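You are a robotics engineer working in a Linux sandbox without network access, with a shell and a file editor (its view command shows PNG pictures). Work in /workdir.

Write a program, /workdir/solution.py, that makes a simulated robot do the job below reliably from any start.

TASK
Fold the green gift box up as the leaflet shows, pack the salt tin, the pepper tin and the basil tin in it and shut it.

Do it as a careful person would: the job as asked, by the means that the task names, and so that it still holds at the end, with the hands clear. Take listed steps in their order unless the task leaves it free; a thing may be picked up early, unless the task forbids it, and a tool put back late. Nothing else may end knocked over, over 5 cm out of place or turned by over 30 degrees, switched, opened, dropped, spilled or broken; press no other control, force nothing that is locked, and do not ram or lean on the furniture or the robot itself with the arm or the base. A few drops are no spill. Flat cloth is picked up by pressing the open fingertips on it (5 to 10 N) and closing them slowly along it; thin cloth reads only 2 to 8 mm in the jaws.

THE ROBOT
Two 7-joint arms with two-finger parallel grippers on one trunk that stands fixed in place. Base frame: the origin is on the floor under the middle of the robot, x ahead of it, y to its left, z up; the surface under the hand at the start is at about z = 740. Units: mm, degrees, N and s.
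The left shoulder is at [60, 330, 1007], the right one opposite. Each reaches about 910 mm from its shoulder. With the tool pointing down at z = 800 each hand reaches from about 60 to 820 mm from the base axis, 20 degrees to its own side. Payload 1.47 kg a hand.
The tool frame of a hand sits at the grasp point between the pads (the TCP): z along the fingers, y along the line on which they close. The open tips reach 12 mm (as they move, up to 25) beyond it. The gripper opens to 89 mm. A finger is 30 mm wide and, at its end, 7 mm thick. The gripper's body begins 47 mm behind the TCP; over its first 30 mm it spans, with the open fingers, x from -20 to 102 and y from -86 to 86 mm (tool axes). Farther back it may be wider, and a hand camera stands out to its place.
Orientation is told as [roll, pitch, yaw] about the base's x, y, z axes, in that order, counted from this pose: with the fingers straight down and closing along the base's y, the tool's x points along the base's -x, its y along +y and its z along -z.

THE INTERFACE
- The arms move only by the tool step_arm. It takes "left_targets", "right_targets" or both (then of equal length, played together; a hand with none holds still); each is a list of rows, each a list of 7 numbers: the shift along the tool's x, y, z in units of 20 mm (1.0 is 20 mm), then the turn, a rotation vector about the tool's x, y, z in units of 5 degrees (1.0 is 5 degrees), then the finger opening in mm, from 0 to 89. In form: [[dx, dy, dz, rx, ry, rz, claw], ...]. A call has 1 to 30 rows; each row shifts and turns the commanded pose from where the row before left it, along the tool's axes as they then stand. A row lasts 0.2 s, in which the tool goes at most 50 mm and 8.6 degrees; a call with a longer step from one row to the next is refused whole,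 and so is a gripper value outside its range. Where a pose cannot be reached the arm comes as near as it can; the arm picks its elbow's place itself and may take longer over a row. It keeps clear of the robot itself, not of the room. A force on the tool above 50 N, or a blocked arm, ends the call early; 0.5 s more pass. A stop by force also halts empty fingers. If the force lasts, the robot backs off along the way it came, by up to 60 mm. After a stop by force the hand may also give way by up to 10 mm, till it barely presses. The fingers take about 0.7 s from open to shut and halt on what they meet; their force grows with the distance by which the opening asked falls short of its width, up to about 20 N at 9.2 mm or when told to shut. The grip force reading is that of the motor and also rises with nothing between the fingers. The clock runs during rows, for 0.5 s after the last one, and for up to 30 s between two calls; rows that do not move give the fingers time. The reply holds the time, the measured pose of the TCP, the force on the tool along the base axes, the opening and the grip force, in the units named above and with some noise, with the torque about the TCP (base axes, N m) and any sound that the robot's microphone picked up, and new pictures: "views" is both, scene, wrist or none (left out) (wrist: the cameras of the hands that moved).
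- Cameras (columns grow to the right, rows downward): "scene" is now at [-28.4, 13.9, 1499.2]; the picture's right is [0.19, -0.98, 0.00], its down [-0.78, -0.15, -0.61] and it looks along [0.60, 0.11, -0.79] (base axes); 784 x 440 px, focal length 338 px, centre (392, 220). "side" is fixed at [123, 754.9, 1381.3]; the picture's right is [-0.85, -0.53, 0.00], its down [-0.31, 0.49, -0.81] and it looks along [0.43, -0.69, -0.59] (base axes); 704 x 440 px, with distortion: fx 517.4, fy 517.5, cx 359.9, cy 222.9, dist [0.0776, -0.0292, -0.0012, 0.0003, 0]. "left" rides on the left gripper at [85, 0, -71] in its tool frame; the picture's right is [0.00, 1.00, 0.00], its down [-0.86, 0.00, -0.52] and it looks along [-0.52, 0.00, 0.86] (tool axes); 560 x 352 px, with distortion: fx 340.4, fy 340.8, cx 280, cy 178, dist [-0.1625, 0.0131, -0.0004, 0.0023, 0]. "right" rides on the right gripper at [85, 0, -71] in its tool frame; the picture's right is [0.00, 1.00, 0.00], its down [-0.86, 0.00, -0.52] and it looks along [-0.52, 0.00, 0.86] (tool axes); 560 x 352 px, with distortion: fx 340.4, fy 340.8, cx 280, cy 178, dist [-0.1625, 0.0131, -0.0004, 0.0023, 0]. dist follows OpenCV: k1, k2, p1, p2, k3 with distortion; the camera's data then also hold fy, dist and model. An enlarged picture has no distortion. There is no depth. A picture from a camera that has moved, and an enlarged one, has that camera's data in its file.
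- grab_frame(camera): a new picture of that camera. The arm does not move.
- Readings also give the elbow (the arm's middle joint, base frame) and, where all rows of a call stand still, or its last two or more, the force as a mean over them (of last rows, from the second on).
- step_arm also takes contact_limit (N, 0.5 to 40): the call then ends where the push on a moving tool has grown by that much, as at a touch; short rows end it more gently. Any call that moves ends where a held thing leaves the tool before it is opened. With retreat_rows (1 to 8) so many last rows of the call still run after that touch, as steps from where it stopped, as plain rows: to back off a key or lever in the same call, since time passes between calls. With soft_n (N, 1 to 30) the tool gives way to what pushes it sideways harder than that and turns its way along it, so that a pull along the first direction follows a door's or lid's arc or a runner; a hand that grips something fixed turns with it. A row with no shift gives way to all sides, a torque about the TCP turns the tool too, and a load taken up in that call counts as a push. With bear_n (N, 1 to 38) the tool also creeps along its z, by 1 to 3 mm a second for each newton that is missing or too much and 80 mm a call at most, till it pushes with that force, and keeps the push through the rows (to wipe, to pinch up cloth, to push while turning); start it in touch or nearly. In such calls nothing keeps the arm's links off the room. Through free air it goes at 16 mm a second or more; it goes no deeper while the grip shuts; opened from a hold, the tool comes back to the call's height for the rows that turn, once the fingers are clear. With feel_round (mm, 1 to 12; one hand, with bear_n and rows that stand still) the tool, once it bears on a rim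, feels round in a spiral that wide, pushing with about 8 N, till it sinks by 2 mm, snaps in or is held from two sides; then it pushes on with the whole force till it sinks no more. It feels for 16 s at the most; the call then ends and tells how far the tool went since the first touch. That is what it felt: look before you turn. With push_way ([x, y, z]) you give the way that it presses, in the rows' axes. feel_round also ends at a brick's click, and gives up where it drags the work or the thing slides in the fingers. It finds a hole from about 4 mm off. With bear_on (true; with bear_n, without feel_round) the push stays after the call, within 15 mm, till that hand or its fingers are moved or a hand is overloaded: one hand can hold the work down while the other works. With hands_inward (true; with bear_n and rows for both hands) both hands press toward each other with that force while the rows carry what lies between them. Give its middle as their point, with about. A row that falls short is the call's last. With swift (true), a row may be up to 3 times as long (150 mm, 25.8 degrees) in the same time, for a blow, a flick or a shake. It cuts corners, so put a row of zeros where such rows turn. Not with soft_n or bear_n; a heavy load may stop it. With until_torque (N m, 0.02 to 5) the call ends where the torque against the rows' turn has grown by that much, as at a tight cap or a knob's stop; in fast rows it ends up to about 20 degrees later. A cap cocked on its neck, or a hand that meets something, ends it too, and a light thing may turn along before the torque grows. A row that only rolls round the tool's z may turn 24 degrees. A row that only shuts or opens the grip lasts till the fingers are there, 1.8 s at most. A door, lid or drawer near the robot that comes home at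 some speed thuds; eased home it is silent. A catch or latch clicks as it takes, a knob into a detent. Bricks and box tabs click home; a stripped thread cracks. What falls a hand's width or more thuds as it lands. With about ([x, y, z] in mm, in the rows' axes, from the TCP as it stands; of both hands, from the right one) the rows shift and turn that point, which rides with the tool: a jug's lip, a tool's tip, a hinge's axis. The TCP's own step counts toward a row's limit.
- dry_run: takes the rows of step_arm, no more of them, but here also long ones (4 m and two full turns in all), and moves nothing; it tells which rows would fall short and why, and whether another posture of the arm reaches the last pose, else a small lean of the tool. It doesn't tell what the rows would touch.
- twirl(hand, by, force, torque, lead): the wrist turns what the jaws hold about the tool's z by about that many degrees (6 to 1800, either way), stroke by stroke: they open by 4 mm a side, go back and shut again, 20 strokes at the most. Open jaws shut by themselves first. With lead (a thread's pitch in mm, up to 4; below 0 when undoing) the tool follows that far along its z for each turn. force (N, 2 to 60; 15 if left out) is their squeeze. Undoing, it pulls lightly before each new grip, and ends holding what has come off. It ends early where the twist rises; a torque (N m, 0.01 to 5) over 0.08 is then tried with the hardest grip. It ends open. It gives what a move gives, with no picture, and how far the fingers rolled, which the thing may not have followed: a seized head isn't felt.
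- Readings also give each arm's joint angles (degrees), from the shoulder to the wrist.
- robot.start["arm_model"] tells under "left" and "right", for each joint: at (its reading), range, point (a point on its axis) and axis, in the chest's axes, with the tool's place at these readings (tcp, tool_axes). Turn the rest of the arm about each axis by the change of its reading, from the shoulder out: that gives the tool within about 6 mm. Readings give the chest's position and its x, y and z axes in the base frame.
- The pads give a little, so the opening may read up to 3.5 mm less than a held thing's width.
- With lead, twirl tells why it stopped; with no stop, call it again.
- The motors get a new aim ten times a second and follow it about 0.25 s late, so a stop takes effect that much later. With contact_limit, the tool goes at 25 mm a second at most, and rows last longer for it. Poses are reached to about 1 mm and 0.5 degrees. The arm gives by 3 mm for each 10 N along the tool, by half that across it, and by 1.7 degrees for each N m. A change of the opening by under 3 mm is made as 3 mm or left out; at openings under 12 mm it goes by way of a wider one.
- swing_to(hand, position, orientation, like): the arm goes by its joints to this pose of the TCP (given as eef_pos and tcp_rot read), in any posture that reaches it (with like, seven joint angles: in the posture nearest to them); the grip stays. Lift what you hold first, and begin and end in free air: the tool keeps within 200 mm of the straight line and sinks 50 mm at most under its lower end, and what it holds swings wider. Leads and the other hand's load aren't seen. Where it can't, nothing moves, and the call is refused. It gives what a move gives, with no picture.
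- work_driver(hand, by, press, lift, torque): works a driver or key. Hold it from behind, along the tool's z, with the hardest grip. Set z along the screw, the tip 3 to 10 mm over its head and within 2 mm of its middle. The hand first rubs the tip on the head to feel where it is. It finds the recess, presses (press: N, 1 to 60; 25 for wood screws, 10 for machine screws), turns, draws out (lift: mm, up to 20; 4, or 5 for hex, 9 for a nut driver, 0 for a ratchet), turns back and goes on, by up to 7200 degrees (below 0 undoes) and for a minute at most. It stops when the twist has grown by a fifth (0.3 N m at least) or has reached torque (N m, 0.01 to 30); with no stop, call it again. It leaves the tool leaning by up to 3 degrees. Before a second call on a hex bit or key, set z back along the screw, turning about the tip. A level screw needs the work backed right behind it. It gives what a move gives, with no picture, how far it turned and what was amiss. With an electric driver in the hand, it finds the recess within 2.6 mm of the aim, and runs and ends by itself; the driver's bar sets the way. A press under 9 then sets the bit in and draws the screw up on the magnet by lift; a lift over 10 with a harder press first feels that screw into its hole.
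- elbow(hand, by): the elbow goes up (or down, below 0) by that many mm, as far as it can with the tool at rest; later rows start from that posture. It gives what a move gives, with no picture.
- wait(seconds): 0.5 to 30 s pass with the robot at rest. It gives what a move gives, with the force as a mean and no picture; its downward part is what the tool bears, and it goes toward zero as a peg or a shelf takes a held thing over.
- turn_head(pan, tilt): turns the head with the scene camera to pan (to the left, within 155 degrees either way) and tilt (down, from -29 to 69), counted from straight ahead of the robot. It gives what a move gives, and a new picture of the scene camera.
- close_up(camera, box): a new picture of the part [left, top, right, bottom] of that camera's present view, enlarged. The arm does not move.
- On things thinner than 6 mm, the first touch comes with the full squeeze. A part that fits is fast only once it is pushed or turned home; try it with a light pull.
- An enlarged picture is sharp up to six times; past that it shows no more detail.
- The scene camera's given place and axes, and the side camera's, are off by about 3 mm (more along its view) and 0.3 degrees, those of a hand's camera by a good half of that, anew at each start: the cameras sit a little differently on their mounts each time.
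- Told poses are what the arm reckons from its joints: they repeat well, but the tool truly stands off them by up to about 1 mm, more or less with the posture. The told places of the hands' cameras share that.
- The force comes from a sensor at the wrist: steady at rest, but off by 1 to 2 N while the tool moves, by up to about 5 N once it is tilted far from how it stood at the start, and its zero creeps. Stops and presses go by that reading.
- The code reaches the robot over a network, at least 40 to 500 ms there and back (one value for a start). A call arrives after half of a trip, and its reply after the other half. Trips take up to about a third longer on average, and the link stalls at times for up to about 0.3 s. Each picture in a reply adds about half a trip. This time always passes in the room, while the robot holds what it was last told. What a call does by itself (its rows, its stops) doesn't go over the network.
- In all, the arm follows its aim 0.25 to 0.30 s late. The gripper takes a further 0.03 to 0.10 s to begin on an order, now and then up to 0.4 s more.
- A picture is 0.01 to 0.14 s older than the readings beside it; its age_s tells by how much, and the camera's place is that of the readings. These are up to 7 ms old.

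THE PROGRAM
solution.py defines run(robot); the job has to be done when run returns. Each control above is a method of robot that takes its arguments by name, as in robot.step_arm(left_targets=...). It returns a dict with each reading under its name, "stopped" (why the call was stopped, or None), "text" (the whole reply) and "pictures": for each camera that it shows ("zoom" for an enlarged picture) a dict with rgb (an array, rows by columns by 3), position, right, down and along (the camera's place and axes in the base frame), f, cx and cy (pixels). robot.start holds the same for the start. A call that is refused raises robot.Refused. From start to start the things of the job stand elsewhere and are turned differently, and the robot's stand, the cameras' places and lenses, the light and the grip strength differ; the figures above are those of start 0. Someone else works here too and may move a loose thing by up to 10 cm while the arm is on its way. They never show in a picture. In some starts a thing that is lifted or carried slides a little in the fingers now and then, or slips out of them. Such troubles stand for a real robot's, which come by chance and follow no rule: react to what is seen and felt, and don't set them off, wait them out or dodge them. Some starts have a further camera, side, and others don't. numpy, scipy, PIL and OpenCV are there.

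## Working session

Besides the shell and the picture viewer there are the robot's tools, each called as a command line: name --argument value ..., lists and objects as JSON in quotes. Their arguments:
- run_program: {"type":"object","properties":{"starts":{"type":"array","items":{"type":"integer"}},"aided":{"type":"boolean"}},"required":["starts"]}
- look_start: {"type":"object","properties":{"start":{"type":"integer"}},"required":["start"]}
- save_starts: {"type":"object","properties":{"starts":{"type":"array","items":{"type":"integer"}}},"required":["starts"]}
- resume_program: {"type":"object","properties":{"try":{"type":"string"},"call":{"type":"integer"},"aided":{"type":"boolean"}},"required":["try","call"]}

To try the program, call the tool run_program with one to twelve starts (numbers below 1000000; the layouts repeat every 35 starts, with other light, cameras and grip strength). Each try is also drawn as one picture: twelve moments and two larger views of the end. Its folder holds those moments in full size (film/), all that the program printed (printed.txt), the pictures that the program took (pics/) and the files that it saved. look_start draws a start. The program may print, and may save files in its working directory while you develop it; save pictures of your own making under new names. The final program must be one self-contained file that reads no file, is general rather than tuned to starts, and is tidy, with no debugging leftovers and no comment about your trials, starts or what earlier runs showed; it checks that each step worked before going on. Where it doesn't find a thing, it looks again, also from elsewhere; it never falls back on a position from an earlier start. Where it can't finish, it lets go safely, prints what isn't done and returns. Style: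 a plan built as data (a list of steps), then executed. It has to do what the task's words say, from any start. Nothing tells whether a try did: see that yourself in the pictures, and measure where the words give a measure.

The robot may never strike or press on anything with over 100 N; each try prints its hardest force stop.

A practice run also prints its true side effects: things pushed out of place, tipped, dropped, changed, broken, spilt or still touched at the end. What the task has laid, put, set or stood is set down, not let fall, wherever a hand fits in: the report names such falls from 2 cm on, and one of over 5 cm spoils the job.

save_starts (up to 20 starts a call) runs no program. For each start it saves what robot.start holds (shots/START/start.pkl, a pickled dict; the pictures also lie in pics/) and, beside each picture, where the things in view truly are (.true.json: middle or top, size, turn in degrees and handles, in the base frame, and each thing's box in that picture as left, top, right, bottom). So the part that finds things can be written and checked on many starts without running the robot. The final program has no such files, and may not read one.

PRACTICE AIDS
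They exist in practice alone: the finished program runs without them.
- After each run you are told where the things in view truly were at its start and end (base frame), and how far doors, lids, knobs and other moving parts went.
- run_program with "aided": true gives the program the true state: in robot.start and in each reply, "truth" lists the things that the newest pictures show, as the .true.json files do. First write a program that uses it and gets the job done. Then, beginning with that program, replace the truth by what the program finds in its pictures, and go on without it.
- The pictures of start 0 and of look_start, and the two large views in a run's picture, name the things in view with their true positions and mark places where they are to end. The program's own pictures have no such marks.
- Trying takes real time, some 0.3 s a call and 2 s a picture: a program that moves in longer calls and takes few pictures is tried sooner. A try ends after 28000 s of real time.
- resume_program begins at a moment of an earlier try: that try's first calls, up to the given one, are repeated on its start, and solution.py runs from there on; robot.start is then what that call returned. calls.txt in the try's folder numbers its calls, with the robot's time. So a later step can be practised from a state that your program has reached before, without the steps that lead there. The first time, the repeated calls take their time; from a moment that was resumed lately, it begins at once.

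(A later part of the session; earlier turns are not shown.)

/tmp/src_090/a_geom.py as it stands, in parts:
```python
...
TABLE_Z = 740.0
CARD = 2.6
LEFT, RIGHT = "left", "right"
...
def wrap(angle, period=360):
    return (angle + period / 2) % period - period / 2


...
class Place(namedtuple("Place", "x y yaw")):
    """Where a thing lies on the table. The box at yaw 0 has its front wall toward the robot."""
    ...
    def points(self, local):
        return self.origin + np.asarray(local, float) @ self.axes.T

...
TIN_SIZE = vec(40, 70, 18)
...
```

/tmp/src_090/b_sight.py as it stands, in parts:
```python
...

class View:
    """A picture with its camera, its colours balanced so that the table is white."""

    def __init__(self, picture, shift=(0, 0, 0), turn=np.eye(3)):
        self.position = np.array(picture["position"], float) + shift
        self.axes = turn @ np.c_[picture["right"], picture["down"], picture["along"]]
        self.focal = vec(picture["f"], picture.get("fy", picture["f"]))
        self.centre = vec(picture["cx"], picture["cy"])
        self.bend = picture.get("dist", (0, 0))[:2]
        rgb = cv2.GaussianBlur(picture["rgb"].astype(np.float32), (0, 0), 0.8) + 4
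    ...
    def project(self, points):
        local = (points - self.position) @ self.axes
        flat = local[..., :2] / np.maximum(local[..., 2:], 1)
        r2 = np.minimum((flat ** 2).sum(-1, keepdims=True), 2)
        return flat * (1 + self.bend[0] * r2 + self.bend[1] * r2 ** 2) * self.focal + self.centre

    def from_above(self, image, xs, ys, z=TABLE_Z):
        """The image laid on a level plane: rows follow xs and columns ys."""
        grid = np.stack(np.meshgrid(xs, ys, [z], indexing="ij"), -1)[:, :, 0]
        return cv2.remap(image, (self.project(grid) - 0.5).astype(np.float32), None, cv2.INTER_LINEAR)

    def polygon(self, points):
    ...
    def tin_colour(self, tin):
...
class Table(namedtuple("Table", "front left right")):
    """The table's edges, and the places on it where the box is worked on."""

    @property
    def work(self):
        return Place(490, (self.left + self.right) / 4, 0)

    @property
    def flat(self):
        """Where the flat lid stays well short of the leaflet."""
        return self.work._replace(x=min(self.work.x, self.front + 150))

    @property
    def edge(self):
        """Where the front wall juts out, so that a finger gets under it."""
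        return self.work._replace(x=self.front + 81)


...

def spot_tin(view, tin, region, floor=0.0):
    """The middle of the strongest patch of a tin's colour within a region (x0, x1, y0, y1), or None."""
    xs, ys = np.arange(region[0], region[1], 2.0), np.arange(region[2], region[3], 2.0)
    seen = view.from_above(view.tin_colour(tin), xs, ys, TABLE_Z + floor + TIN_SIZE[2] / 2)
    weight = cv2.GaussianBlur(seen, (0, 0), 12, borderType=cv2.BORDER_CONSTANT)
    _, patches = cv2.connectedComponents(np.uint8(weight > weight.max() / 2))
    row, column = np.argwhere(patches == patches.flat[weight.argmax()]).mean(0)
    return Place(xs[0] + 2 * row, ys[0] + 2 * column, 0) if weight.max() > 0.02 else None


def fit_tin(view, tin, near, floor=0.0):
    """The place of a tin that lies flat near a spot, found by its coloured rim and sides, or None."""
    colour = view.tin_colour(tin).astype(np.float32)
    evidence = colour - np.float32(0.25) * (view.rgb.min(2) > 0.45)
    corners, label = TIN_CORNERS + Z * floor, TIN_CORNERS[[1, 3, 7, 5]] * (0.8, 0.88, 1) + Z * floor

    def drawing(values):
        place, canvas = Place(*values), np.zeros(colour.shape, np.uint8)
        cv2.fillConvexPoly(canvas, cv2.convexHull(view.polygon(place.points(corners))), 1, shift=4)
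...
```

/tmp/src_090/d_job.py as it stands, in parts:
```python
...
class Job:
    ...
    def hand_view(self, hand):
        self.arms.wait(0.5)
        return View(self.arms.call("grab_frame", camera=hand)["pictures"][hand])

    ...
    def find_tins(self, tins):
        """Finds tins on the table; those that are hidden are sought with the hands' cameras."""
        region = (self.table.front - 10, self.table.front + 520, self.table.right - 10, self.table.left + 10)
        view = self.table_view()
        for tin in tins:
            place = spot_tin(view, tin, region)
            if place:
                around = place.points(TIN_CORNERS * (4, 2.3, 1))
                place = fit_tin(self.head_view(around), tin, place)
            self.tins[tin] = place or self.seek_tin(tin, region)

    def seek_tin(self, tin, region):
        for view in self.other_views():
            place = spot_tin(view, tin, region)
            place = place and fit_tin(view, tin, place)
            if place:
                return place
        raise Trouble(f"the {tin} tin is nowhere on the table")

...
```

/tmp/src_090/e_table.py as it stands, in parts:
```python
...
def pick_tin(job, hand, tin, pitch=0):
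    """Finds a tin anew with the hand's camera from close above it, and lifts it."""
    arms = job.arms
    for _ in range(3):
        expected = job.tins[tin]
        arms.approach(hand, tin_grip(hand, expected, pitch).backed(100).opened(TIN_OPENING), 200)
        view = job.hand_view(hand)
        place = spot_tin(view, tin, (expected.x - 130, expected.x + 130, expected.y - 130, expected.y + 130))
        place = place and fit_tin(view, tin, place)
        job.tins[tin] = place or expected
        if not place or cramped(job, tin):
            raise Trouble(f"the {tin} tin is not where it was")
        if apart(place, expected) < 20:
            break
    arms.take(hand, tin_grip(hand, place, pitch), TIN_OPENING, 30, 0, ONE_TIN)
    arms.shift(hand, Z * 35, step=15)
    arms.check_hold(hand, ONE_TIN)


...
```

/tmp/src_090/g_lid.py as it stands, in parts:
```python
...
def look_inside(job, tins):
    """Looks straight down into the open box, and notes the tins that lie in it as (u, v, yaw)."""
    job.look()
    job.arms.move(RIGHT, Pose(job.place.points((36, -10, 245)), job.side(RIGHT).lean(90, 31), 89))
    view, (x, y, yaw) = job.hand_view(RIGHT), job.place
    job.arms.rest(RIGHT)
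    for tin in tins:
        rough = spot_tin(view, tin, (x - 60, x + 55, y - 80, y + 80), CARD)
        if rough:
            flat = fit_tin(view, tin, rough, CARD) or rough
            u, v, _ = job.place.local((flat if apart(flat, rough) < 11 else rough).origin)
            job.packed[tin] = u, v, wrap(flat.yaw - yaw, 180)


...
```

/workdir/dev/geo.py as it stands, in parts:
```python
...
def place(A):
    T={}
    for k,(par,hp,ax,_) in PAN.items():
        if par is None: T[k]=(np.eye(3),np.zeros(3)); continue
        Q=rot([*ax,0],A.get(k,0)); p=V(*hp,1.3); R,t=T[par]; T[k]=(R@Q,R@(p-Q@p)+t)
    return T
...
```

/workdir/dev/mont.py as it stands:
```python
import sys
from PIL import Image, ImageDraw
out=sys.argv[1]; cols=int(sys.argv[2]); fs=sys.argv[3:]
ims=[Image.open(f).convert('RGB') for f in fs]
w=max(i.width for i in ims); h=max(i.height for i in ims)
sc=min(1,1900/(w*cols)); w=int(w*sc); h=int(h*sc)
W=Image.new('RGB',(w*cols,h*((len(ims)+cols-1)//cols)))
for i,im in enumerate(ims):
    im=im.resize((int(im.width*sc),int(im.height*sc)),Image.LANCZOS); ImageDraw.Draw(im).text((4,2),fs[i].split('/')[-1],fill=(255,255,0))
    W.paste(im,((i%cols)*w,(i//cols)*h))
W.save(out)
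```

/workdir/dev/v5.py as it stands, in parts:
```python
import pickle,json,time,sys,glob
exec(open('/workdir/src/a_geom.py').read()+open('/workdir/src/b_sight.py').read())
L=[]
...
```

```bash
cd /workdir; ls runs/090_start86 runs/090_start86/film; grep -n "STEP 16" runs/090_start86/trace.txt; awk '/STEP 16/{f=1} f' runs/090_start86/trace.txt | cut -c1-260 | head -120
```

```text
runs/090_start86:
calls.txt
film
film.png
looks.pkl
pics
printed.txt
solution.py
states.pkl
trace.txt

runs/090_start86/film:
00_0s.png
01_33s.png
02_75s.png
03_101s.png
04_144s.png
05_214s.png
06_315s.png
07_444s.png
08_616s.png
09_722s.png
10_845s.png
11_965s.png
406:STEP 16 pack the salt tin (call 366) table=[387.4, 290.0, -498.0]
STEP 16 pack the salt tin (call 366) table=[387.4, 290.0, -498.0]
  [367] close_up
  [368] close_up
TIN salt [536.6, 238.7, 2.0] err=[-1.4, 0.7, 2.0]
  [369] close_up
TIN pepper [641.8, -374.4, 2.0] err=[0.8, 0.6, 0.0]
  [370] close_up
TIN basil [464.7, -356.3, 28.0] err=[-0.3, -0.3, -1.0]
  [371] dry_run
  [372] t=767.9 pick_tin/approach L p=[511, 237, 940] F=[0, 1, 0] g=60.0 q=[-75, 58, 107, 128, -65, 76, -121]  | LID=-18 tu=66 lfe=90 lbe=90 lo=89.6 lt=92.3 li=87.1 lw=90 ro=89.6 rt=89.9 rw=88 @482,-52,-3
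  [373] t=769.1 pick_tin/approach L p=[510, 238, 868] F=[1, 1, 0] g=60.0 q=[-73, 59, 96, 132, -74, 68, -117]  | ba=91 LID=-18 tu=66 lfe=90 lbe=90 lo=89.6 lt=92.3 li=87.1 lw=90 rt=89.9 rw=88 @482,-52,-3
  [374] t=770.2 hand_view/wait L p=[510, 238, 868] F=[1, 1, 0] g=60.0 R p=[440, -340, 1019] F=[0, 0, 0] g=40.1  | ba=91 LID=-18 tu=66 lfe=90 lbe=90 lo=89.6 lt=92.3 li=87.1 lw=90 rt=89.9 rw=88 @482,-52,-3
  [375] grab_frame
TIN salt [540.5, 239.2, 0.0] err=[2.5, 1.2, 0.0]
  [376] t=771.8 take/approach L p=[529, 239, 798] F=[1, 1, 0] g=60.0 q=[-66, 62, 84, 130, -83, 62, -116]  | fr=90 ba=91 LID=-18 lfe=90 lbe=90 lo=89.6 lt=92.3 li=87.1 lw=90 rt=89.9 rw=88 @482,-52,-3
  [377] t=773.6 take/slide_on L p=[536, 239, 770] F=[1, 1, 0] g=60.0 q=[-64, 64, 79, 129, -87, 60, -115]  | fr=90 ba=91 LID=-18 lfe=90 lbe=90 lo=89.6 lt=92.3 li=87.1 lw=90 rt=89.9 rw=88 @482,-52,-3
  [378] t=775.0 slide_on/grip L p=[535, 239, 770] F=[1, 1, 0] g=40.1 q=[-64, 64, 79, 129, -87, 60, -115]  | fr=90 ba=91 LID=-18 lfe=90 lbe=90 lo=89.6 lt=92.3 li=87.1 lw=90 rt=89.9 rw=88 @482,-52,-3
  [379] t=776.1 slide_on/wait L p=[535, 239, 770] F=[1, 1, 0] g=40.1 R p=[440, -340, 1019] F=[0, 0, 0] g=40.1  | fr=90 ba=91 LID=-18 lfe=90 lbe=90 lo=89.6 lt=92.3 li=87.1 lw=90 rt=89.9 rw=88 @482,-52,-3
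  [380] t=777.3 pack_tin/pick_tin L p=[535, 239, 805] F=[1, 1, 0] g=40.1 q=[-66, 62, 84, 129, -82, 63, -117]  | fr=90 ba=91 LID=-18 lfe=90 lbe=90 lo=89.6 lt=92.3 li=87.1 lw=90 rt=89.9 rw=88 @482,-52,-3
  [381] t=778.5 pack_tin/approach L p=[468, 158, 848] F=[1, 1, 0] g=40.1 q=[-63, 58, 95, 136, -76, 66, -108]  | fr=90 ba=91 LID=-18 tu=66 lfe=90 lbe=90 lo=89.6 lt=92.3 li=87.1 lw=90 rw=88 @482,-52,-3
  [382] t=781.4 pack_tin L p=[476, -28, 818] F=[1, 1, 0] g=40.1 q=[-21, 58, 78, 113, -77, 67, -94]  | fr=90 ba=91 LID=-18 lfe=90 lbe=90 lo=89.6 lt=92.3 li=87.1 lw=90 rt=89.9 ri=89.5 @482,-52,-3
  [383] t=782.6 pack_tin/set_down L p=[479, -28, 793] F=[1, 1, 0] g=40.1 q=[-19, 61, 76, 112, -80, 66, -93]  | fr=90 ba=91 LID=-18 lfe=90 lbe=90 lo=89.6 lt=92.3 li=87.1 lw=90 rt=89.9 ri=89.5 @482,-52,-3
  [384] t=785.2 set_down/touch_down L p=[479, -28, 773] F=[1, 1, 1] g=40.1 q=[-18, 62, 73, 112, -82, 64, -92] stopped in row 9 (left hand): the force on the tool changed  | fr=90 ba=91 LID=-18 lfe=90 lbe=90 lo=89.6 lt=92.3 li=87.1 rfe=90 ro=89.6 ri=89.5 @482,-
  [385] t=786.6 set_down/grip L p=[479, -28, 773] F=[1, 1, 0] g=43.9 q=[-18, 62, 73, 112, -82, 64, -92]  | fr=90 ba=91 LID=-18 lfe=90 lbe=90 lo=89.6 lt=92.3 li=87.1 rfe=90 ro=89.6 ri=89.5 @482,-52,-3
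  [386] t=787.9 pack_tin/set_down L p=[479, -28, 797] F=[1, 1, 0] g=43.9 q=[-20, 60, 76, 113, -79, 66, -93]  | fr=90 ba=91 LID=-18 lfe=90 lbe=90 lo=89.6 lt=92.3 li=87.1 lw=90 rt=89.9 ri=89.5 @482,-52,-3
  [387] t=790.9 pack_tin L p=[469, 158, 848] F=[1, 1, 0] g=43.9 q=[-63, 57, 95, 136, -75, 66, -108]  | fr=90 ba=91 LID=-18 tu=66 lfe=90 lbe=90 lo=89.6 lt=92.3 li=87.1 lw=90 rw=88 @482,-52,-3
  [388] t=792.5 rest/lift L p=[470, 159, 1020] F=[2, 1, 0] g=43.9 q=[-67, 53, 117, 122, -55, 84, -118]  | LID=-18 tu=66 lfe=90 lbe=90 lo=89.6 lt=92.3 li=87.1 lw=90 ro=89.6 rt=89.9 rw=88 @482,-52,-3
  [389] t=794.5 rest L p=[442, 341, 1020] F=[1, 1, 0] g=43.9 q=[-94, 57, 121, 123, -46, 94, -90]  | fr=90 LID=-18 tu=66 lt=92.3 lw=90 rfe=90 rbe=90 ro=89.6 rt=89.9 ri=89.5 rw=88 @482,-52,-3
  [390] t=795.4 rest L p=[440, 339, 1020] F=[0, 0, 1] g=43.9 q=[-94, 58, 122, 123, -46, 95, -89]  | fr=90 LID=-18 tu=66 lt=92.3 lw=90 rfe=90 rbe=90 ro=89.6 rt=89.9 ri=89.5 rw=88 @482,-52,-3
  [391] close_up
LOOK [391] [481.3, -52.6, -2.6] err=[-0.7, -0.6, 0.4] LID=-16/-18 tu=63/66 lw=90/90 rw=88/88 0.5s [-24.0, -1.3, 0] [314.2, 175.7, 5] [304.5, -1.1, 32]
  [392] t=798.2 look_inside/look_inside R p=[469, -88, 984] F=[0, 0, 1] g=88.3 q=[-82, 29, 109, 130, -1, 44, -61]  | fr=90 LID=-18 tu=66 lt=92.3 lw=90 rfe=90 rbe=90 ro=89.6 rt=89.9 ri=89.5 rw=88 @482,-52,-3
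  [393] t=799.2 hand_view/wait L p=[440, 340, 1020] F=[1, 1, 0] g=43.9 R p=[470, -89, 984] F=[0, 0, 0] g=88.3  | fr=90 LID=-18 tu=66 lt=92.3 lw=90 rfe=90 rbe=90 ro=89.6 rt=89.9 ri=89.5 rw=88 @482,-52,-3
  [394] grab_frame
  [395] t=800.2 rest/lift R p=[469, -88, 1020] F=[0, 0, 1] g=88.3 q=[-84, 30, 113, 127, -2, 49, -58]  | fr=90 LID=-18 tu=66 lt=92.3 lw=90 rfe=90 rbe=90 ro=89.6 rt=89.9 ri=89.5 rw=88 @482,-52,-3
  [396] t=802.2 look_inside/rest R p=[439, -340, 1020] F=[0, -1, 0] g=88.3 q=[-106, 44, 124, 125, -36, 84, -100]  | fr=90 LID=-18 tu=66 lt=92.3 lw=90 rfe=90 rbe=90 ro=89.6 rt=89.9 ri=89.5 rw=88 @482,-52,-3
  [397] t=803.1 look_inside/rest R p=[441, -340, 1020] F=[0, 0, 0] g=88.3 q=[-104, 46, 123, 125, -37, 85, -98]  | fr=90 LID=-18 tu=66 lt=92.3 lw=90 rfe=90 rbe=90 ro=89.6 rt=89.9 ri=89.5 rw=88 @482,-52,-3
TIN salt [481.9, -28.1, 178.0] err=[-0.1, -0.1, 1.0]
INSIDE salt=[-24, 0, 1]/[-24.0, -1.3, 12.0]y0t0
STEP 17 slide the salt tin to -55 mm from the middle (call 397) table=[387.4, 290.0, -498.0]
  [398] t=805.9 lower_onto/approach L p=[431, -44, 940] F=[2, 1, 0] g=0.0 q=[-17, 33, 82, 112, -58, 73, -95]  | fr=90 LID=-18 tu=66 lfe=90 lo=89.6 lt=92.3 li=87.1 lw=90 rfe=90 rt=89.9 rw=88 @482,-52,-3
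  [399] t=806.8 lower_onto/approach L p=[431, -45, 909] F=[1, 1, 0] g=0.0 q=[-15, 36, 79, 114, -62, 70, -92]  | fr=90 LID=-18 tu=66 lfe=90 lo=89.6 lt=92.3 li=87.1 lw=90 rfe=90 rt=89.9 rw=88 @482,-52,-3
  [400] t=808.0 drag_tin/lower_onto L p=[449, -38, 857] F=[1, 1, 0] g=0.0 q=[-11, 40, 72, 115, -68, 66, -90]  | fr=90 ba=91 LID=-18 tu=66 lfe=90 lo=89.6 lt=92.3 li=87.1 lw=90 rt=89.9 rw=88 @482,-52,-3
  [401] t=813.0 drag_tin/lower_onto L p=[473, -30, 796] F=[1, 1, 0] g=0.0 q=[-8, 46, 64, 113, -76, 62, -87]  | fr=90 ba=91 LID=-18 lfe=90 lbe=90 lo=89.6 lt=92.3 li=87.1 lw=90 rt=89.9 ri=89.5 @482,-52,-3
  [402] t=815.1 lower_onto/touch_down L p=[471, -37, 796] F=[0, -1, 0] g=0.0 q=[-7, 47, 63, 113, -76, 62, -87] stopped in row 7 (left hand): the force on the tool changed  | fr=90 ba=90 LID=-18 lfe=90 lbe=90 lo=89.6 lt=91.3 li=88.2 lw=90 rt=89.8 ri=89.5 @481,-
  [403] t=816.1 drag_tin/press L p=[473, -30, 784] F=[1, 1, 0] g=0.0 q=[-7, 47, 62, 113, -77, 61, -86]  | fr=90 ba=90 LID=-17 lfe=90 lbe=90 lo=89.6 lt=90.5 li=88.9 lw=90 rfe=90 ri=90.1 @484,-94,-11
  [404] t=818.1 slide_tin/drag_tin L p=[478, -1, 776] F=[1, -1, 3] g=0.0 q=[-11, 46, 62, 117, -78, 58, -87]  | fr=90 ba=90 LID=-17 lfe=90 lbe=90 lo=89.5 lt=89.9 li=89.4 lw=90 rfe=90 ri=90.1 @484,-68,-16^1/0
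  [405] t=819.1 slide_tin/drag_tin L p=[478, 0, 794] F=[1, 1, 0] g=0.0 q=[-13, 44, 64, 118, -76, 58, -88]  | fr=90 ba=90 LID=-17 lfe=90 lbe=90 lo=89.6 lt=89.9 li=89.4 lw=90 rfe=90 ri=90.1 @485,-66,-16
  [406] t=820.4 slide_tin/drag_tin L p=[447, -10, 878] F=[1, 1, 0] g=0.0 q=[-20, 34, 77, 120, -64, 64, -93]  | fr=90 ba=90 LID=-17 tu=66 lfe=90 lbe=90 lo=89.6 lt=89.9 li=89.4 lw=90 rw=88 @485,-66,-16
  [407] t=821.8 rest/lift L p=[447, -9, 1019] F=[1, 1, 0] g=0.0 q=[-32, 27, 95, 109, -50, 77, -106]  | fr=90 LID=-17 tu=66 lfe=90 lbe=90 lo=89.6 lt=89.9 li=89.4 lw=90 rt=89.2 rw=88 @485,-66,-16
  [408] t=824.2 rest L p=[440, 341, 1018] F=[1, 0, 0] g=0.0 q=[-94, 58, 121, 124, -46, 94, -90]  | fr=90 ba=90 LID=-17 tu=66 lw=90 rfe=90 rbe=90 ro=89.6 rt=89.2 ri=90.1 rw=88 @485,-66,-16
  [409] t=825.1 rest L p=[440, 340, 1020] F=[1, 1, 0] g=0.0 q=[-94, 57, 121, 123, -46, 94, -90]  | fr=90 ba=90 LID=-17 tu=66 lw=90 rfe=90 rbe=90 ro=89.6 rt=89.2 ri=90.1 rw=88 @485,-66,-16
  [410] close_up
LOOK [410] [483.7, -66.5, -16.1] err=[-1.3, -0.5, -0.1] LID=-15/-17 tu=65/66 lw=90/90 rw=87/88 0.9s [59.9, 16.1, 0] [254.0, 235.1, 18] [284.3, 60.7, 45]
  [411] t=828.3 look_inside/look_inside R p=[464, -99, 985] F=[0, 0, 0] g=88.3 q=[-90, 32, 116, 137, -9, 37, -43]  | fr=90 LID=-17 tu=66 lt=89.9 lw=90 rfe=90 rbe=90 ro=89.6 rt=89.2 ri=90.1 rw=88 @485,-66,-16
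  [412] t=829.4 hand_view/wait L p=[440, 340, 1020] F=[1, 1, 0] g=0.0 R p=[464, -99, 986] F=[0, 0, 0] g=88.3  | fr=90 LID=-17 tu=66 lt=89.9 lw=90 rfe=90 rbe=90 ro=89.6 rt=89.2 ri=90.1 rw=88 @485,-66,-16
  [413] grab_frame
  [414] t=830.3 rest/lift R p=[465, -99, 1021] F=[0, 0, 0] g=88.3 q=[-92, 34, 121, 133, -10, 43, -41]  | fr=90 LID=-17 tu=66 lt=89.9 lw=90 rfe=90 rbe=90 ro=89.6 rt=89.2 ri=90.1 rw=88 @485,-66,-16
  [415] t=832.6 look_inside/rest R p=[440, -340, 1020] F=[0, 0, 1] g=88.3 q=[-102, 47, 122, 124, -38, 87, -97]  | fr=90 ba=90 LID=-17 tu=66 lw=90 rfe=90 rbe=90 ro=89.6 rt=89.2 ri=90.1 rw=88 @485,-66,-16
  [416] t=833.5 look_inside/rest R p=[440, -340, 1020] F=[0, 0, 0] g=88.3 q=[-101, 48, 122, 124, -40, 88, -96]  | fr=90 ba=90 LID=-17 tu=66 lw=90 rfe=90 rbe=90 ro=89.6 rt=89.2 ri=90.1 rw=88 @485,-66,-16
TIN salt [483.4, -127.1, 164.0] err=[-0.6, 0.9, 0.0]
INSIDE salt=[50, 4, 0]/[59.9, 16.1, 12.0]y0t0
  [417] t=837.6 lower_onto/approach L p=[418, -113, 940] F=[1, 1, 0] g=0.0 q=[-4, 38, 77, 105, -62, 72, -104]  | fr=90 ba=90 LID=-17 tu=66 lw=90 rfe=90 rbe=90 ro=89.6 rt=89.2 ri=90.1 rw=88 @485,-66,-16
  [418] t=838.4 lower_onto/approach L p=[417, -113, 909] F=[1, 1, 0] g=0.0 q=[-2, 40, 74, 107, -65, 70, -101]  | fr=90 ba=90 LID=-17 tu=66 lw=90 rfe=90 rbe=90 ro=89.6 rt=89.2 ri=90.1 rw=88 @485,-66,-16
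  [419] t=839.6 drag_tin/lower_onto L p=[438, -111, 858] F=[1, 1, 0] g=0.0 q=[0, 45, 68, 106, -71, 66, -99]  | fr=90 ba=90 LID=-17 tu=66 lt=89.9 rfe=90 rbe=90 ro=89.6 rt=89.2 ri=90.1 rw=88 @485,-66,-16
  [420] t=845.5 drag_tin/lower_onto L p=[461, -109, 797] F=[1, 1, 0] g=0.0 q=[4, 51, 61, 104, -77, 62, -97]  | fr=90 ba=90 LID=-17 lt=89.9 li=89.4 rfe=90 rbe=90 ro=89.6 rt=89.2 ri=90.1 rw=88 @485,-66,-16
  [421] t=847.7 lower_onto/touch_down L p=[461, -109, 789] F=[1, 1, 0] g=0.0 q=[4, 51, 60, 104, -78, 61, -97] stopped in row 8 (left hand): the force on the tool changed  | fr=90 ba=90 LID=-17 lt=89.9 li=89.4 rfe=90 rbe=90 ro=89.6 rt=89.2 ri=90.1 rw=88 @485,-6
  [422] t=848.8 drag_tin/press L p=[462, -110, 789] F=[0, 2, 6] g=0.0 q=[4, 51, 60, 104, -78, 61, -97]  | fr=90 ba=90 LID=-17 lt=89.9 li=89.4 rfe=90 rbe=90 ro=89.6 rt=89.2 ri=90.1 rw=88 @485,-67,-16
  [423] t=853.6 slide_tin/drag_tin L p=[491, -10, 789] F=[0, -1, 5] g=0.0 q=[-13, 43, 61, 118, -78, 51, -101]  | fr=90 ba=90 LID=-17 lfe=90 lbe=90 lo=89.6 lt=89.9 li=89.4 lw=90 rt=89.2 ri=90.1 @485,-66,-16
  [424] t=854.6 slide_tin/drag_tin L p=[491, -8, 807] F=[1, 1, 1] g=0.0 q=[-15, 41, 63, 118, -76, 51, -103]  | fr=90 ba=90 LID=-17 lfe=90 lbe=90 lo=89.6 lt=89.9 li=89.4 lw=90 rt=89.2 ri=90.1 @485,-66,-16
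  [425] t=856.0 slide_tin/drag_tin L p=[459, -10, 890] F=[1, 0, 0] g=0.0 q=[-25, 31, 78, 122, -62, 55, -109]  | fr=90 ba=90 LID=-17 tu=66 lfe=90 lbe=90 lo=89.6 lt=89.9 li=89.4 lw=90 rw=88 @485,-66,-16
  [426] t=857.4 rest/lift L p=[459, -10, 1019] F=[1, 1, 0] g=0.0 q=[-39, 27, 98, 112, -50, 69, -120]  | fr=90 LID=-17 tu=66 lfe=90 lbe=90 lo=89.6 lt=89.9 li=89.4 lw=90 rt=89.2 rw=88 @485,-66,-16
  [427] t=860.6 rest L p=[441, 341, 1019] F=[1, 1, 0] g=0.0 q=[-98, 52, 121, 124, -42, 90, -94]  | fr=90 ba=90 LID=-17 tu=66 lw=90 rfe=90 rbe=90 ro=89.6 rt=89.2 ri=90.1 rw=88 @485,-66,-16
  [428] t=861.5 rest L p=[440, 339, 1020] F=[1, 1, 0] g=0.0 q=[-97, 53, 121, 124, -43, 91, -93]  | fr=90 ba=90 LID=-17 tu=66 lw=90 rfe=90 rbe=90 ro=89.6 rt=89.2 ri=90.1 rw=88 @485,-66,-16
  [429] close_up
LOOK [429] [483.8, -66.8, -15.8] err=[-1.2, -0.8, 0.2] LID=-16/-17 tu=65/66 lw=90/90 rw=87/88 0.6s [-44.5, 17.4, 0] [254.0, 235.1, 18] [284.3, 60.7, 45]
  [430] t=864.5 look_inside/look_inside R p=[464, -99, 985] F=[0, 0, 0] g=88.3 q=[-87, 36, 114, 137, -15, 38, -39]  | fr=90 LID=-17 tu=66 lt=89.9 lw=90 rfe=90 rbe=90 ro=89.6 rt=89.2 ri=90.1 rw=88 @485,-66,-16
  [431] t=865.6 hand_view/wait L p=[440, 339, 1020] F=[1, 1, 0] g=0.0 R p=[464, -100, 985] F=[0, -1, 1] g=88.3  | fr=90 LID=-17 tu=66 lt=89.9 lw=90 rfe=90 rbe=90 ro=89.6 rt=89.2 ri=90.1 rw=88 @485,-66,-16
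  [432] grab_frame
  [433] t=866.5 rest/lift R p=[464, -99, 1020] F=[0, 0, 1] g=88.3 q=[-89, 37, 118, 133, -15, 44, -37]  | fr=90 LID=-17 tu=66 lt=89.9 lw=90 rfe=90 rbe=90 ro=89.6 rt=89.2 ri=90.1 rw=88 @485,-66,-16
  [434] t=868.8 look_inside/rest R p=[440, -341, 1021] F=[0, -1, 1] g=88.3 q=[-100, 50, 122, 124, -40, 89, -95]  | fr=90 ba=90 LID=-17 tu=66 lw=90 rfe=90 rbe=90 ro=89.6 rt=89.2 ri=90.1 rw=88 @485,-66,-16
  [435] t=869.6 look_inside/rest R p=[441, -340, 1020] F=[-1, 0, 1] g=88.3 q=[-99, 50, 121, 124, -41, 89, -95]  | fr=90 ba=90 LID=-17 tu=66 lw=90 rfe=90 rbe=90 ro=89.6 rt=89.2 ri=90.1 rw=88 @485,-66,-16
TIN salt [513.2, -27.6, 163.0] err=[-0.8, 0.4, -1.0]
INSIDE salt=[-36, 5, -1]/[-44.5, 17.4, 12.0]y0t0
  [436] t=873.3 lower_onto/approach L p=[440, -38, 940] F=[1, 1, 0] g=0.0 q=[-24, 30, 85, 116, -57, 64, -110]  | fr=90 LID=-17 tu=66 lfe=90 lo=89.6 lt=89.9 li=89.4 lw=90 rfe=90 rt=89.2 rw=88 @485,-66,-16
  [437] t=874.1 lower_onto/approach L p=[439, -38, 910] F=[0, 0, 0] g=0.0 q=[-21, 32, 80, 118, -60, 61, -107]  | fr=90 LID=-17 tu=66 lfe=90 lo=89.6 lt=89.9 li=89.4 lw=90 rfe=90 rt=89.2 rw=88 @485,-66,-16
  [438] t=875.3 drag_tin/lower_onto L p=[460, -36, 858] F=[1, 1, 0] g=0.0 q=[-15, 37, 71, 118, -68, 57, -104]  | fr=90 ba=90 LID=-17 tu=66 lfe=90 lbe=90 lo=89.6 lt=89.9 li=89.4 lw=90 rt=89.2 @485,-66,-16
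  [439] t=881.2 drag_tin/lower_onto L p=[483, -34, 796] F=[1, 1, 0] g=0.0 q=[-9, 44, 62, 115, -77, 54, -100]  | fr=90 ba=90 LID=-17 lfe=90 lbe=90 lo=89.6 lt=89.9 li=89.4 lw=90 rt=89.2 ri=90.1 @485,-66,-16
  [440] t=883.2 lower_onto/touch_down L p=[483, -34, 789] F=[1, 1, 1] g=0.0 q=[-9, 45, 61, 115, -78, 54, -100] stopped in row 7 (left hand): the force on the tool changed  | fr=90 ba=90 LID=-17 lfe=90 lbe=90 lo=89.6 lt=89.9 li=89.4 lw=90 rt=89.2 ri=90.1 @485,-
  [441] t=884.3 drag_tin/press L p=[483, -35, 789] F=[0, 3, 6] g=0.0 q=[-8, 45, 60, 115, -78, 54, -100]  | fr=90 ba=90 LID=-17 lfe=90 lbe=90 lo=89.6 lt=89.9 li=89.4 lw=90 rt=89.2 ri=90.1 @485,-66,-16
  [442] t=885.7 slide_tin/drag_tin L p=[485, -17, 789] F=[0, 0, 5] g=0.0 q=[-12, 44, 61, 117, -78, 52, -100]  | fr=90 ba=90 LID=-17 lfe=90 lbe=90 lo=89.6 lt=89.9 li=89.5 lw=90 rt=89.2 ri=90.1 @485,-66,-16
  [443] t=886.7 slide_tin/drag_tin L p=[485, -15, 806] F=[1, 1, 0] g=0.0 q=[-14, 41, 63, 118, -76, 52, -102]  | fr=90 ba=90 LID=-17 lfe=90 lbe=90 lo=89.6 lt=89.9 li=89.5 lw=90 rt=89.2 ri=90.1 @485,-66,-16
  [444] t=888.1 slide_tin/drag_tin L p=[453, -18, 890] F=[1, 1, 0] g=0.0 q=[-24, 31, 78, 121, -62, 56, -108]  | fr=90 LID=-17 tu=66 lfe=90 lbe=90 lo=89.6 lt=89.9 li=89.5 lw=90 rt=89.2 rw=88 @485,-66,-16
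  [445] t=889.5 rest/lift L p=[453, -18, 1019] F=[1, 1, 0] g=0.0 q=[-37, 26, 97, 111, -49, 69, -119]  | fr=90 LID=-17 tu=66 lfe=90 lbe=90 lo=89.6 lt=89.9 li=89.5 lw=90 rt=89.2 rw=88 @485,-66,-16
  [446] t=892.9 rest L p=[442, 341, 1020] F=[1, 1, 0] g=0.0 q=[-98, 52, 121, 124, -42, 90, -93]  | fr=90 ba=90 LID=-17 tu=66 lw=90 rfe=90 rbe=90 ro=89.6 rt=89.2 ri=90.1 rw=88 @485,-66,-16
  [447] t=894.6 rest L p=[440, 340, 1020] F=[1, 1, 0] g=0.0 q=[-97, 53, 121, 123, -43, 91, -92]  | fr=90 ba=90 LID=-17 tu=66 lw=90 rfe=90 rbe=90 ro=89.6 rt=89.2 ri=90.1 rw=88 @485,-66,-16
  [448] close_up
LOOK [448] [483.8, -66.2, -15.8] err=[-1.2, -0.2, 0.2] LID=-15/-17 tu=65/66 lw=90/90 rw=87/88 0.6s [-59.5, 15.2, 0] [254.0, 235.1, 18] [284.3, 60.7, 45]
  [449] t=897.5 look_inside/look_inside R p=[465, -98, 984] F=[0, 0, 1] g=88.3 q=[-85, 37, 113, 136, -18, 39, -36]  | fr=90 LID=-17 tu=66 lt=89.9 lw=90 rfe=90 rbe=90 ro=89.6 rt=89.2 ri=90.1 rw=88 @485,-66,-16
  [450] t=898.6 hand_view/wait L p=[441, 340, 1020] F=[1, 1, 0] g=0.0 R p=[464, -98, 984] F=[0, 0, 1] g=88.3  | fr=90 LID=-17 tu=66 lt=89.9 lw=90 rfe=90 rbe=90 ro=89.6 rt=89.2 ri=90.1 rw=88 @485,-66,-16
  [451] grab_frame
  [452] t=899.5 rest/lift R p=[465, -98, 1019] F=[0, -1, 0] g=88.3 q=[-87, 38, 117, 133, -18, 44, -35]  | fr=90 LID=-17 tu=66 lt=89.9 lw=90 rfe=90 rbe=90 ro=89.6 rt=89.2 ri=90.1 rw=88 @485,-66,-16
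  [453] t=901.8 look_inside/rest R p=[440, -340, 1020] F=[0, 0, 0] g=88.3 q=[-98, 52, 121, 124, -42, 90, -94]  | fr=90 ba=90 LID=-17 tu=66 lw=90 rfe=90 rbe=90 ro=89.6 rt=89.2 ri=90.1 rw=88 @485,-66,-16
  [454] t=902.6 look_inside/rest R p=[440, -340, 1020] F=[0, 0, 0] g=88.3 q=[-98, 53, 122, 124, -43, 90, -93]  | fr=90 ba=90 LID=-17 tu=66 lw=90 rfe=90 rbe=90 ro=89.6 rt=89.2 ri=90.1 rw=88 @485,-66,-16
TIN salt [516.3, -13.3, 165.0] err=[0.3, -0.3, 1.0]
INSIDE salt=[-46, 5, 1]/[-59.5, 15.2, 12.0]y0t0
  [455] t=905.7 lower_onto/approach L p=[442, -30, 940] F=[1, 1, 0] g=0.0 q=[-27, 31, 87, 118, -58, 64, -110]  | fr=90 LID=-17 tu=66 lfe=90 lbe=90 lo=89.6 lt=89.9 li=89.5 lw=90 rt=89.2 rw=88 @485,-66,-16
  [456] t=906.5 lower_onto/approach L p=[442, -30, 909] F=[1, 1, 0] g=0.0 q=[-24, 32, 82, 120, -61, 61, -107]  | fr=90 LID=-17 tu=66 lfe=90 lbe=90 lo=89.6 lt=89.9 li=89.5 lw=90 rt=89.2 rw=88 @485,-66,-16
  [457] t=907.7 drag_tin/lower_onto L p=[461, -28, 858] F=[1, 1, 0] g=0.0 q=[-17, 37, 72, 119, -68, 57, -104]  | fr=90 ba=90 LID=-17 tu=66 lfe=90 lbe=90 lo=89.6 lt=89.9 li=89.5 lw=90 rt=89.2 @485,-66,-16
  [458] t=912.8 drag_tin/lower_onto L p=[485, -26, 797] F=[1, 1, 0] g=0.0 q=[-11, 44, 62, 116, -78, 54, -100]  | fr=90 ba=90 LID=-17 lfe=90 lbe=90 lo=89.6 lt=89.9 li=89.5 lw=90 rt=89.2 ri=90.1 @485,-66,-16
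  [459] t=915.0 lower_onto/touch_down L p=[485, -26, 789] F=[1, 1, 0] g=0.0 q=[-10, 45, 61, 116, -79, 54, -100] stopped in row 8 (left hand): the force on the tool changed  | fr=90 ba=90 LID=-17 lfe=90 lbe=90 lo=89.6 lt=89.9 li=89.5 lw=90 rt=89.2 ri=90.1 @485,
  [460] t=916.0 drag_tin/press L p=[485, -26, 789] F=[0, 1, 6] g=0.0 q=[-10, 45, 61, 116, -79, 53, -99]  | fr=90 ba=90 LID=-17 lfe=90 lbe=90 lo=89.6 lt=89.9 li=89.5 lw=90 rt=89.2 ri=90.1 @485,-66,-16
  [461] t=917.0 slide_tin/drag_tin L p=[486, -18, 789] F=[1, 0, 5] g=0.0 q=[-12, 44, 61, 117, -79, 52, -100]  | fr=90 ba=90 LID=-17 lfe=90 lbe=90 lo=89.6 lt=89.9 li=89.7 lw=89 rt=89.2 ri=90.1 @486,-58,-16
  [462] t=918.1 slide_tin/drag_tin L p=[486, -16, 806] F=[1, 1, 0] g=0.0 q=[-13, 42, 63, 118, -76, 53, -102]  | fr=90 ba=90 LID=-17 lfe=90 lbe=90 lo=89.6 lt=89.8 li=89.7 lw=89 rt=89.2 ri=90.1 @486,-58,-16
  [463] t=919.3 slide_tin/drag_tin L p=[453, -19, 890] F=[1, 1, 0] g=0.0 q=[-24, 32, 78, 121, -63, 57, -107]  | fr=90 LID=-17 tu=66 lfe=90 lbe=90 lo=89.6 lt=89.8 li=89.7 lw=89 rt=89.2 rw=88 @486,-58,-16
  [464] t=920.7 rest/lift L p=[454, -19, 1019] F=[1, 1, 0] g=0.0 q=[-35, 27, 97, 111, -50, 70, -119]  | fr=90 LID=-17 tu=66 lfe=90 lbe=90 lo=89.6 lt=89.8 li=89.7 lw=89 rt=89.2 rw=88 @486,-58,-16
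  [465] t=923.4 rest L p=[441, 342, 1020] F=[0, 1, 0] g=0.0 q=[-97, 53, 121, 123, -43, 91, -93]  | fr=90 ba=90 LID=-17 tu=66 lw=89 rfe=90 rbe=90 ro=89.6 rt=89.2 ri=90.1 rw=88 @486,-58,-16
  [466] t=924.2 rest L p=[440, 340, 1020] F=[1, 1, 0] g=0.0 q=[-97, 54, 122, 124, -44, 91, -92]  | fr=90 ba=90 LID=-17 tu=66 lw=89 rfe=90 rbe=90 ro=89.6 rt=89.2 ri=90.1 rw=88 @486,-58,-16
  [467] close_up
LOOK [467] [484.7, -57.8, -16.7] err=[-1.3, 0.2, -0.7] LID=-15/-17 tu=64/66 lw=90/89 rw=87/88 0.6s [-59.8, 16.2, -1] [262.0, 236.4, 18] [292.2, 62.0, 45]
```

```bash
cd /workdir; ls runs/090_start86/pics | tail -40; cat dev/ov.py; cat runs/090_start86/printed.txt
```

```text
372_zoom.json
372_zoom.png
392_zoom.json
392_zoom.png
415_zoom.json
415_zoom.png
416_zoom.json
416_zoom.png
417_zoom.json
417_zoom.png
418_zoom.json
418_zoom.png
419_zoom.json
419_zoom.png
424_left.json
424_left.png
440_zoom.json
440_zoom.png
443_right.json
443_right.png
460_zoom.json
460_zoom.png
463_right.json
463_right.png
480_zoom.json
480_zoom.png
483_right.json
483_right.png
500_zoom.json
500_zoom.png
503_right.json
503_right.png
519_zoom.json
519_zoom.png
522_right.json
522_right.png
539_zoom.json
539_zoom.png
542_right.json
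542_right.png
import glob,json,pickle,time,sys
exec("".join(open(f).read() for f in sorted(glob.glob('/workdir/src/*.py'))))
from PIL import Image
def load(f):
    f=f.replace('.png',''); c=json.load(open(f+'.json')); c['rgb']=np.array(Image.open(f+'.png').convert('RGB')); return c
def overlay(pic,match,place,angles,col=(255,0,255)):
    im=pic['rgb'].copy() if isinstance(pic,dict) else pic
    for name,(turn,shift) in panel_frames(place,angles).items():
        cv2.polylines(im,[match.view.polygon(PANELS[name].outline@turn.T+shift)],True,col,1,cv2.LINE_AA,shift=4)
    return im
def run_pics(run):
    """call number -> picture file, for a run with a trace"""
    d=glob.glob(f'/workdir/runs/{run}*')[0]
    calls=[int(m[1]) for l in open(d+'/trace.txt') for m in [re.match(r'\s+\[(\d+)\] (close_up|grab_frame|turn_head)(?! REF)',l)] if m]
    fs=sorted(glob.glob(d+'/pics/*.png'),key=lambda f:int(f.split('/')[-1].split('_')[0]))
    return d,dict(zip(calls[::-1],fs[::-1]))
Not done: 17 slide the salt tin to -55 mm from the middle
```

```bash
cd /workdir; python3 dev/mont.py /tmp/m.png 2 runs/090_start86/pics/{443,463,483,503}_right.png
```

```text
(no output)
```

View /tmp/m.png

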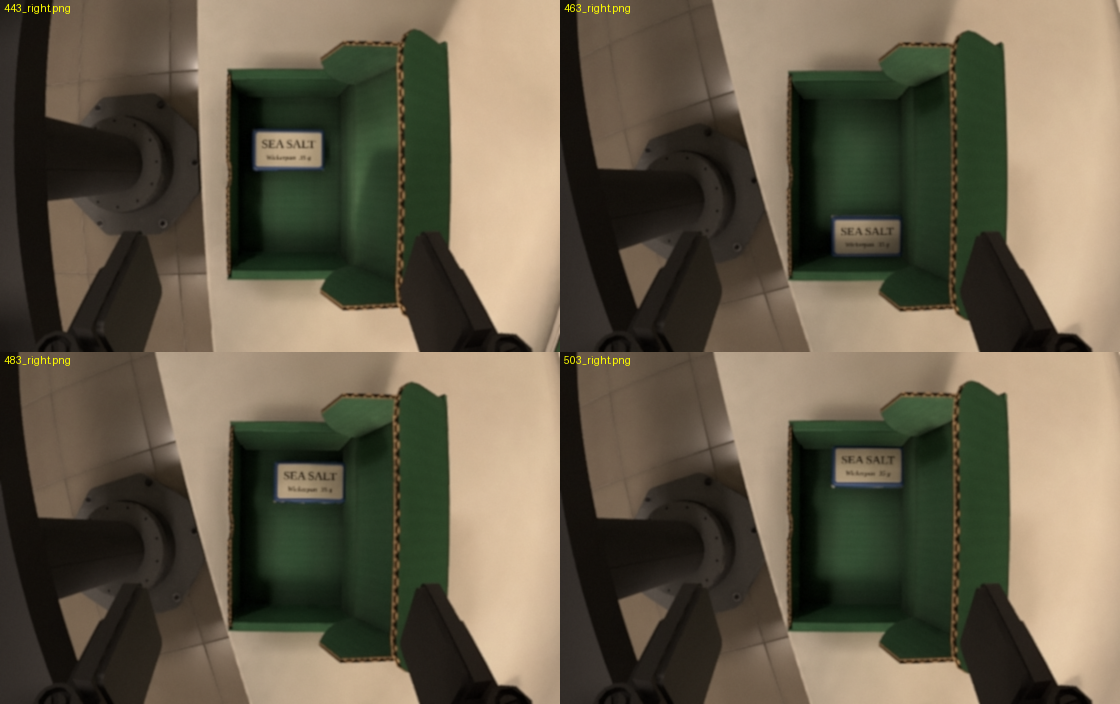

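```bash
cd /workdir; python3 - <<'E'
import re
p='src/b_sight.py'; s=open(p).read()
s=s.replace('''    def from_above(self, image, xs, ys, z=TABLE_Z):
        """The image laid on a level plane: rows follow xs and columns ys."""
        grid = np.stack(np.meshgrid(xs, ys, [z], indexing="ij"), -1)[:, :, 0]
        return cv2.remap(image, (self.project(grid) - 0.5).astype(np.float32), None, cv2.INTER_LINEAR)
''','''    def sample(self, image, points):
        return cv2.remap(image, (self.project(points) - 0.5).astype(np.float32), None, cv2.INTER_LINEAR)

    def from_above(self, image, xs, ys, z=TABLE_Z):
        """The image laid on a level plane: rows follow xs and columns ys."""
        return self.sample(image, level_grid(xs, ys, z))
''')
s=s.replace('''class View:
''','''def level_grid(xs, ys, z):
    return np.stack(np.meshgrid(xs, ys, [z], indexing="ij"), -1)[:, :, 0]


class View:
''')
a=s.index('def spot_tin'); b=s.index('def fit_tin')
s=s[:a]+'''def spot_tin(view, tin, middle, reach, floor=0.0):
    """The middle of the strongest patch of a tin's colour within reach (u, v) of a place, or None."""
    grid = level_grid(*[np.arange(-half - 50, half + 50, 2.0) for half in reach], floor + TIN_SIZE[2] / 2)
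    seen = view.sample(view.tin_colour(tin), middle.points(grid)) * (abs(grid[..., :2]) <= reach).all(-1)
    weight = cv2.GaussianBlur(seen, (0, 0), 12)
    _, patches = cv2.connectedComponents(np.uint8(weight > weight.max() / 2))
    x, y, _ = middle.points(grid[patches == patches.flat[weight.argmax()]].mean(0))
    return Place(x, y, 0) if weight.max() > 0.02 else None


'''+s[b:]
s=s.replace('''    @property
    def work(self):
''','''    @property
    def area(self):
        """The middle of the part that the hands reach, and how far that goes along u and v."""
        return Place(self.front + 255, (self.left + self.right) / 2, 0), ((self.left - self.right) / 2 + 10, 265)

    @property
    def work(self):
''')
open(p,'w').write(s)
p='src/d_job.py'; s=open(p).read()
s=s.replace('''        region = (self.table.front - 10, self.table.front + 520, self.table.right - 10, self.table.left + 10)
''','')
s=s.replace('place = spot_tin(view, tin, region)','place = spot_tin(view, tin, *self.table.area)').replace('self.seek_tin(tin, region)','self.seek_tin(tin)').replace('def seek_tin(self, tin, region)','def seek_tin(self, tin)')
open(p,'w').write(s)
p='src/e_table.py'; s=open(p).read()
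s=s.replace('spot_tin(view, tin, (expected.x - 130, expected.x + 130, expected.y - 130, expected.y + 130))','spot_tin(view, tin, expected, (130, 130))')
open(p,'w').write(s)
p='src/g_lid.py'; s=open(p).read()
s=s.replace('''    view, (x, y, yaw) = job.hand_view(RIGHT), job.place
''','''    view = job.hand_view(RIGHT)
''').replace('spot_tin(view, tin, (x - 60, x + 55, y - 80, y + 80), CARD)','spot_tin(view, tin, job.place, (86, 58), CARD)').replace('wrap(flat.yaw - yaw, 180)','wrap(flat.yaw - job.place.yaw, 180)')
open(p,'w').write(s)
E
cat dev/top.py; grep -c INSIDE runs/0[89]*/trace.txt
```

```text
exec(open('/workdir/dev/ov.py').read())
for run in sys.argv[1:]:
  for d in sorted(glob.glob(f'/workdir/runs/{run}*')):
    L=[l for l in open(d+'/trace.txt') if l.startswith('INSIDE')]; k=0
    for f in sorted(glob.glob(d+'/pics/*_right.png'),key=lambda f:int(f.split('/')[-1].split('_')[0])):
        pic=load(f)
        if pic['along'][2]>-0.99 or pic['position'][2]<1050: continue
        v=View(pic); x,y=pic['position'][0]+10,pic['position'][1]
        out=[]; tr=dict((m[0],m[1]) for m in re.findall(r'(\w+)=[^/]*/(\[[^]]*\]\S*)',L[k])); k+=1
        for tin in TINS:
            r=spot_tin(v,tin,(x-60,x+55,y-80,y+80),CARD); p=r and fit_tin(v,tin,r,CARD)
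            if r: out.append(f"{tin} c={y-r.y:.0f},{r.x-x:.0f} f="+(f"{y-p.y:.0f},{p.x-x:.0f},{wrap(p.yaw,180):.0f}" if p else 'None')+f" T={tr.get(tin,'').replace('.0','').replace(' ','')}")
        print(d[-11:-8],*out,sep=' | ')
runs/080_start47/trace.txt:0
runs/081_start47/trace.txt:0
runs/082_start52/trace.txt:0
runs/083_start52/trace.txt:7
runs/084_start52/trace.txt:7
runs/085_start52/trace.txt:4
runs/086_start52/trace.txt:6
runs/087_start52/trace.txt:11
runs/088_start52/trace.txt:12
runs/089_start52/trace.txt:4
runs/090_start70/trace.txt:8
runs/090_start71/trace.txt:10
runs/090_start73/trace.txt:8
runs/090_start74/trace.txt:8
runs/090_start77/trace.txt:8
runs/090_start82/trace.txt:8
runs/090_start83/trace.txt:8
runs/090_start84/trace.txt:8
runs/090_start85/trace.txt:8
runs/090_start86/trace.txt:6
runs/090_start87/trace.txt:11
runs/090_start89/trace.txt:10
```

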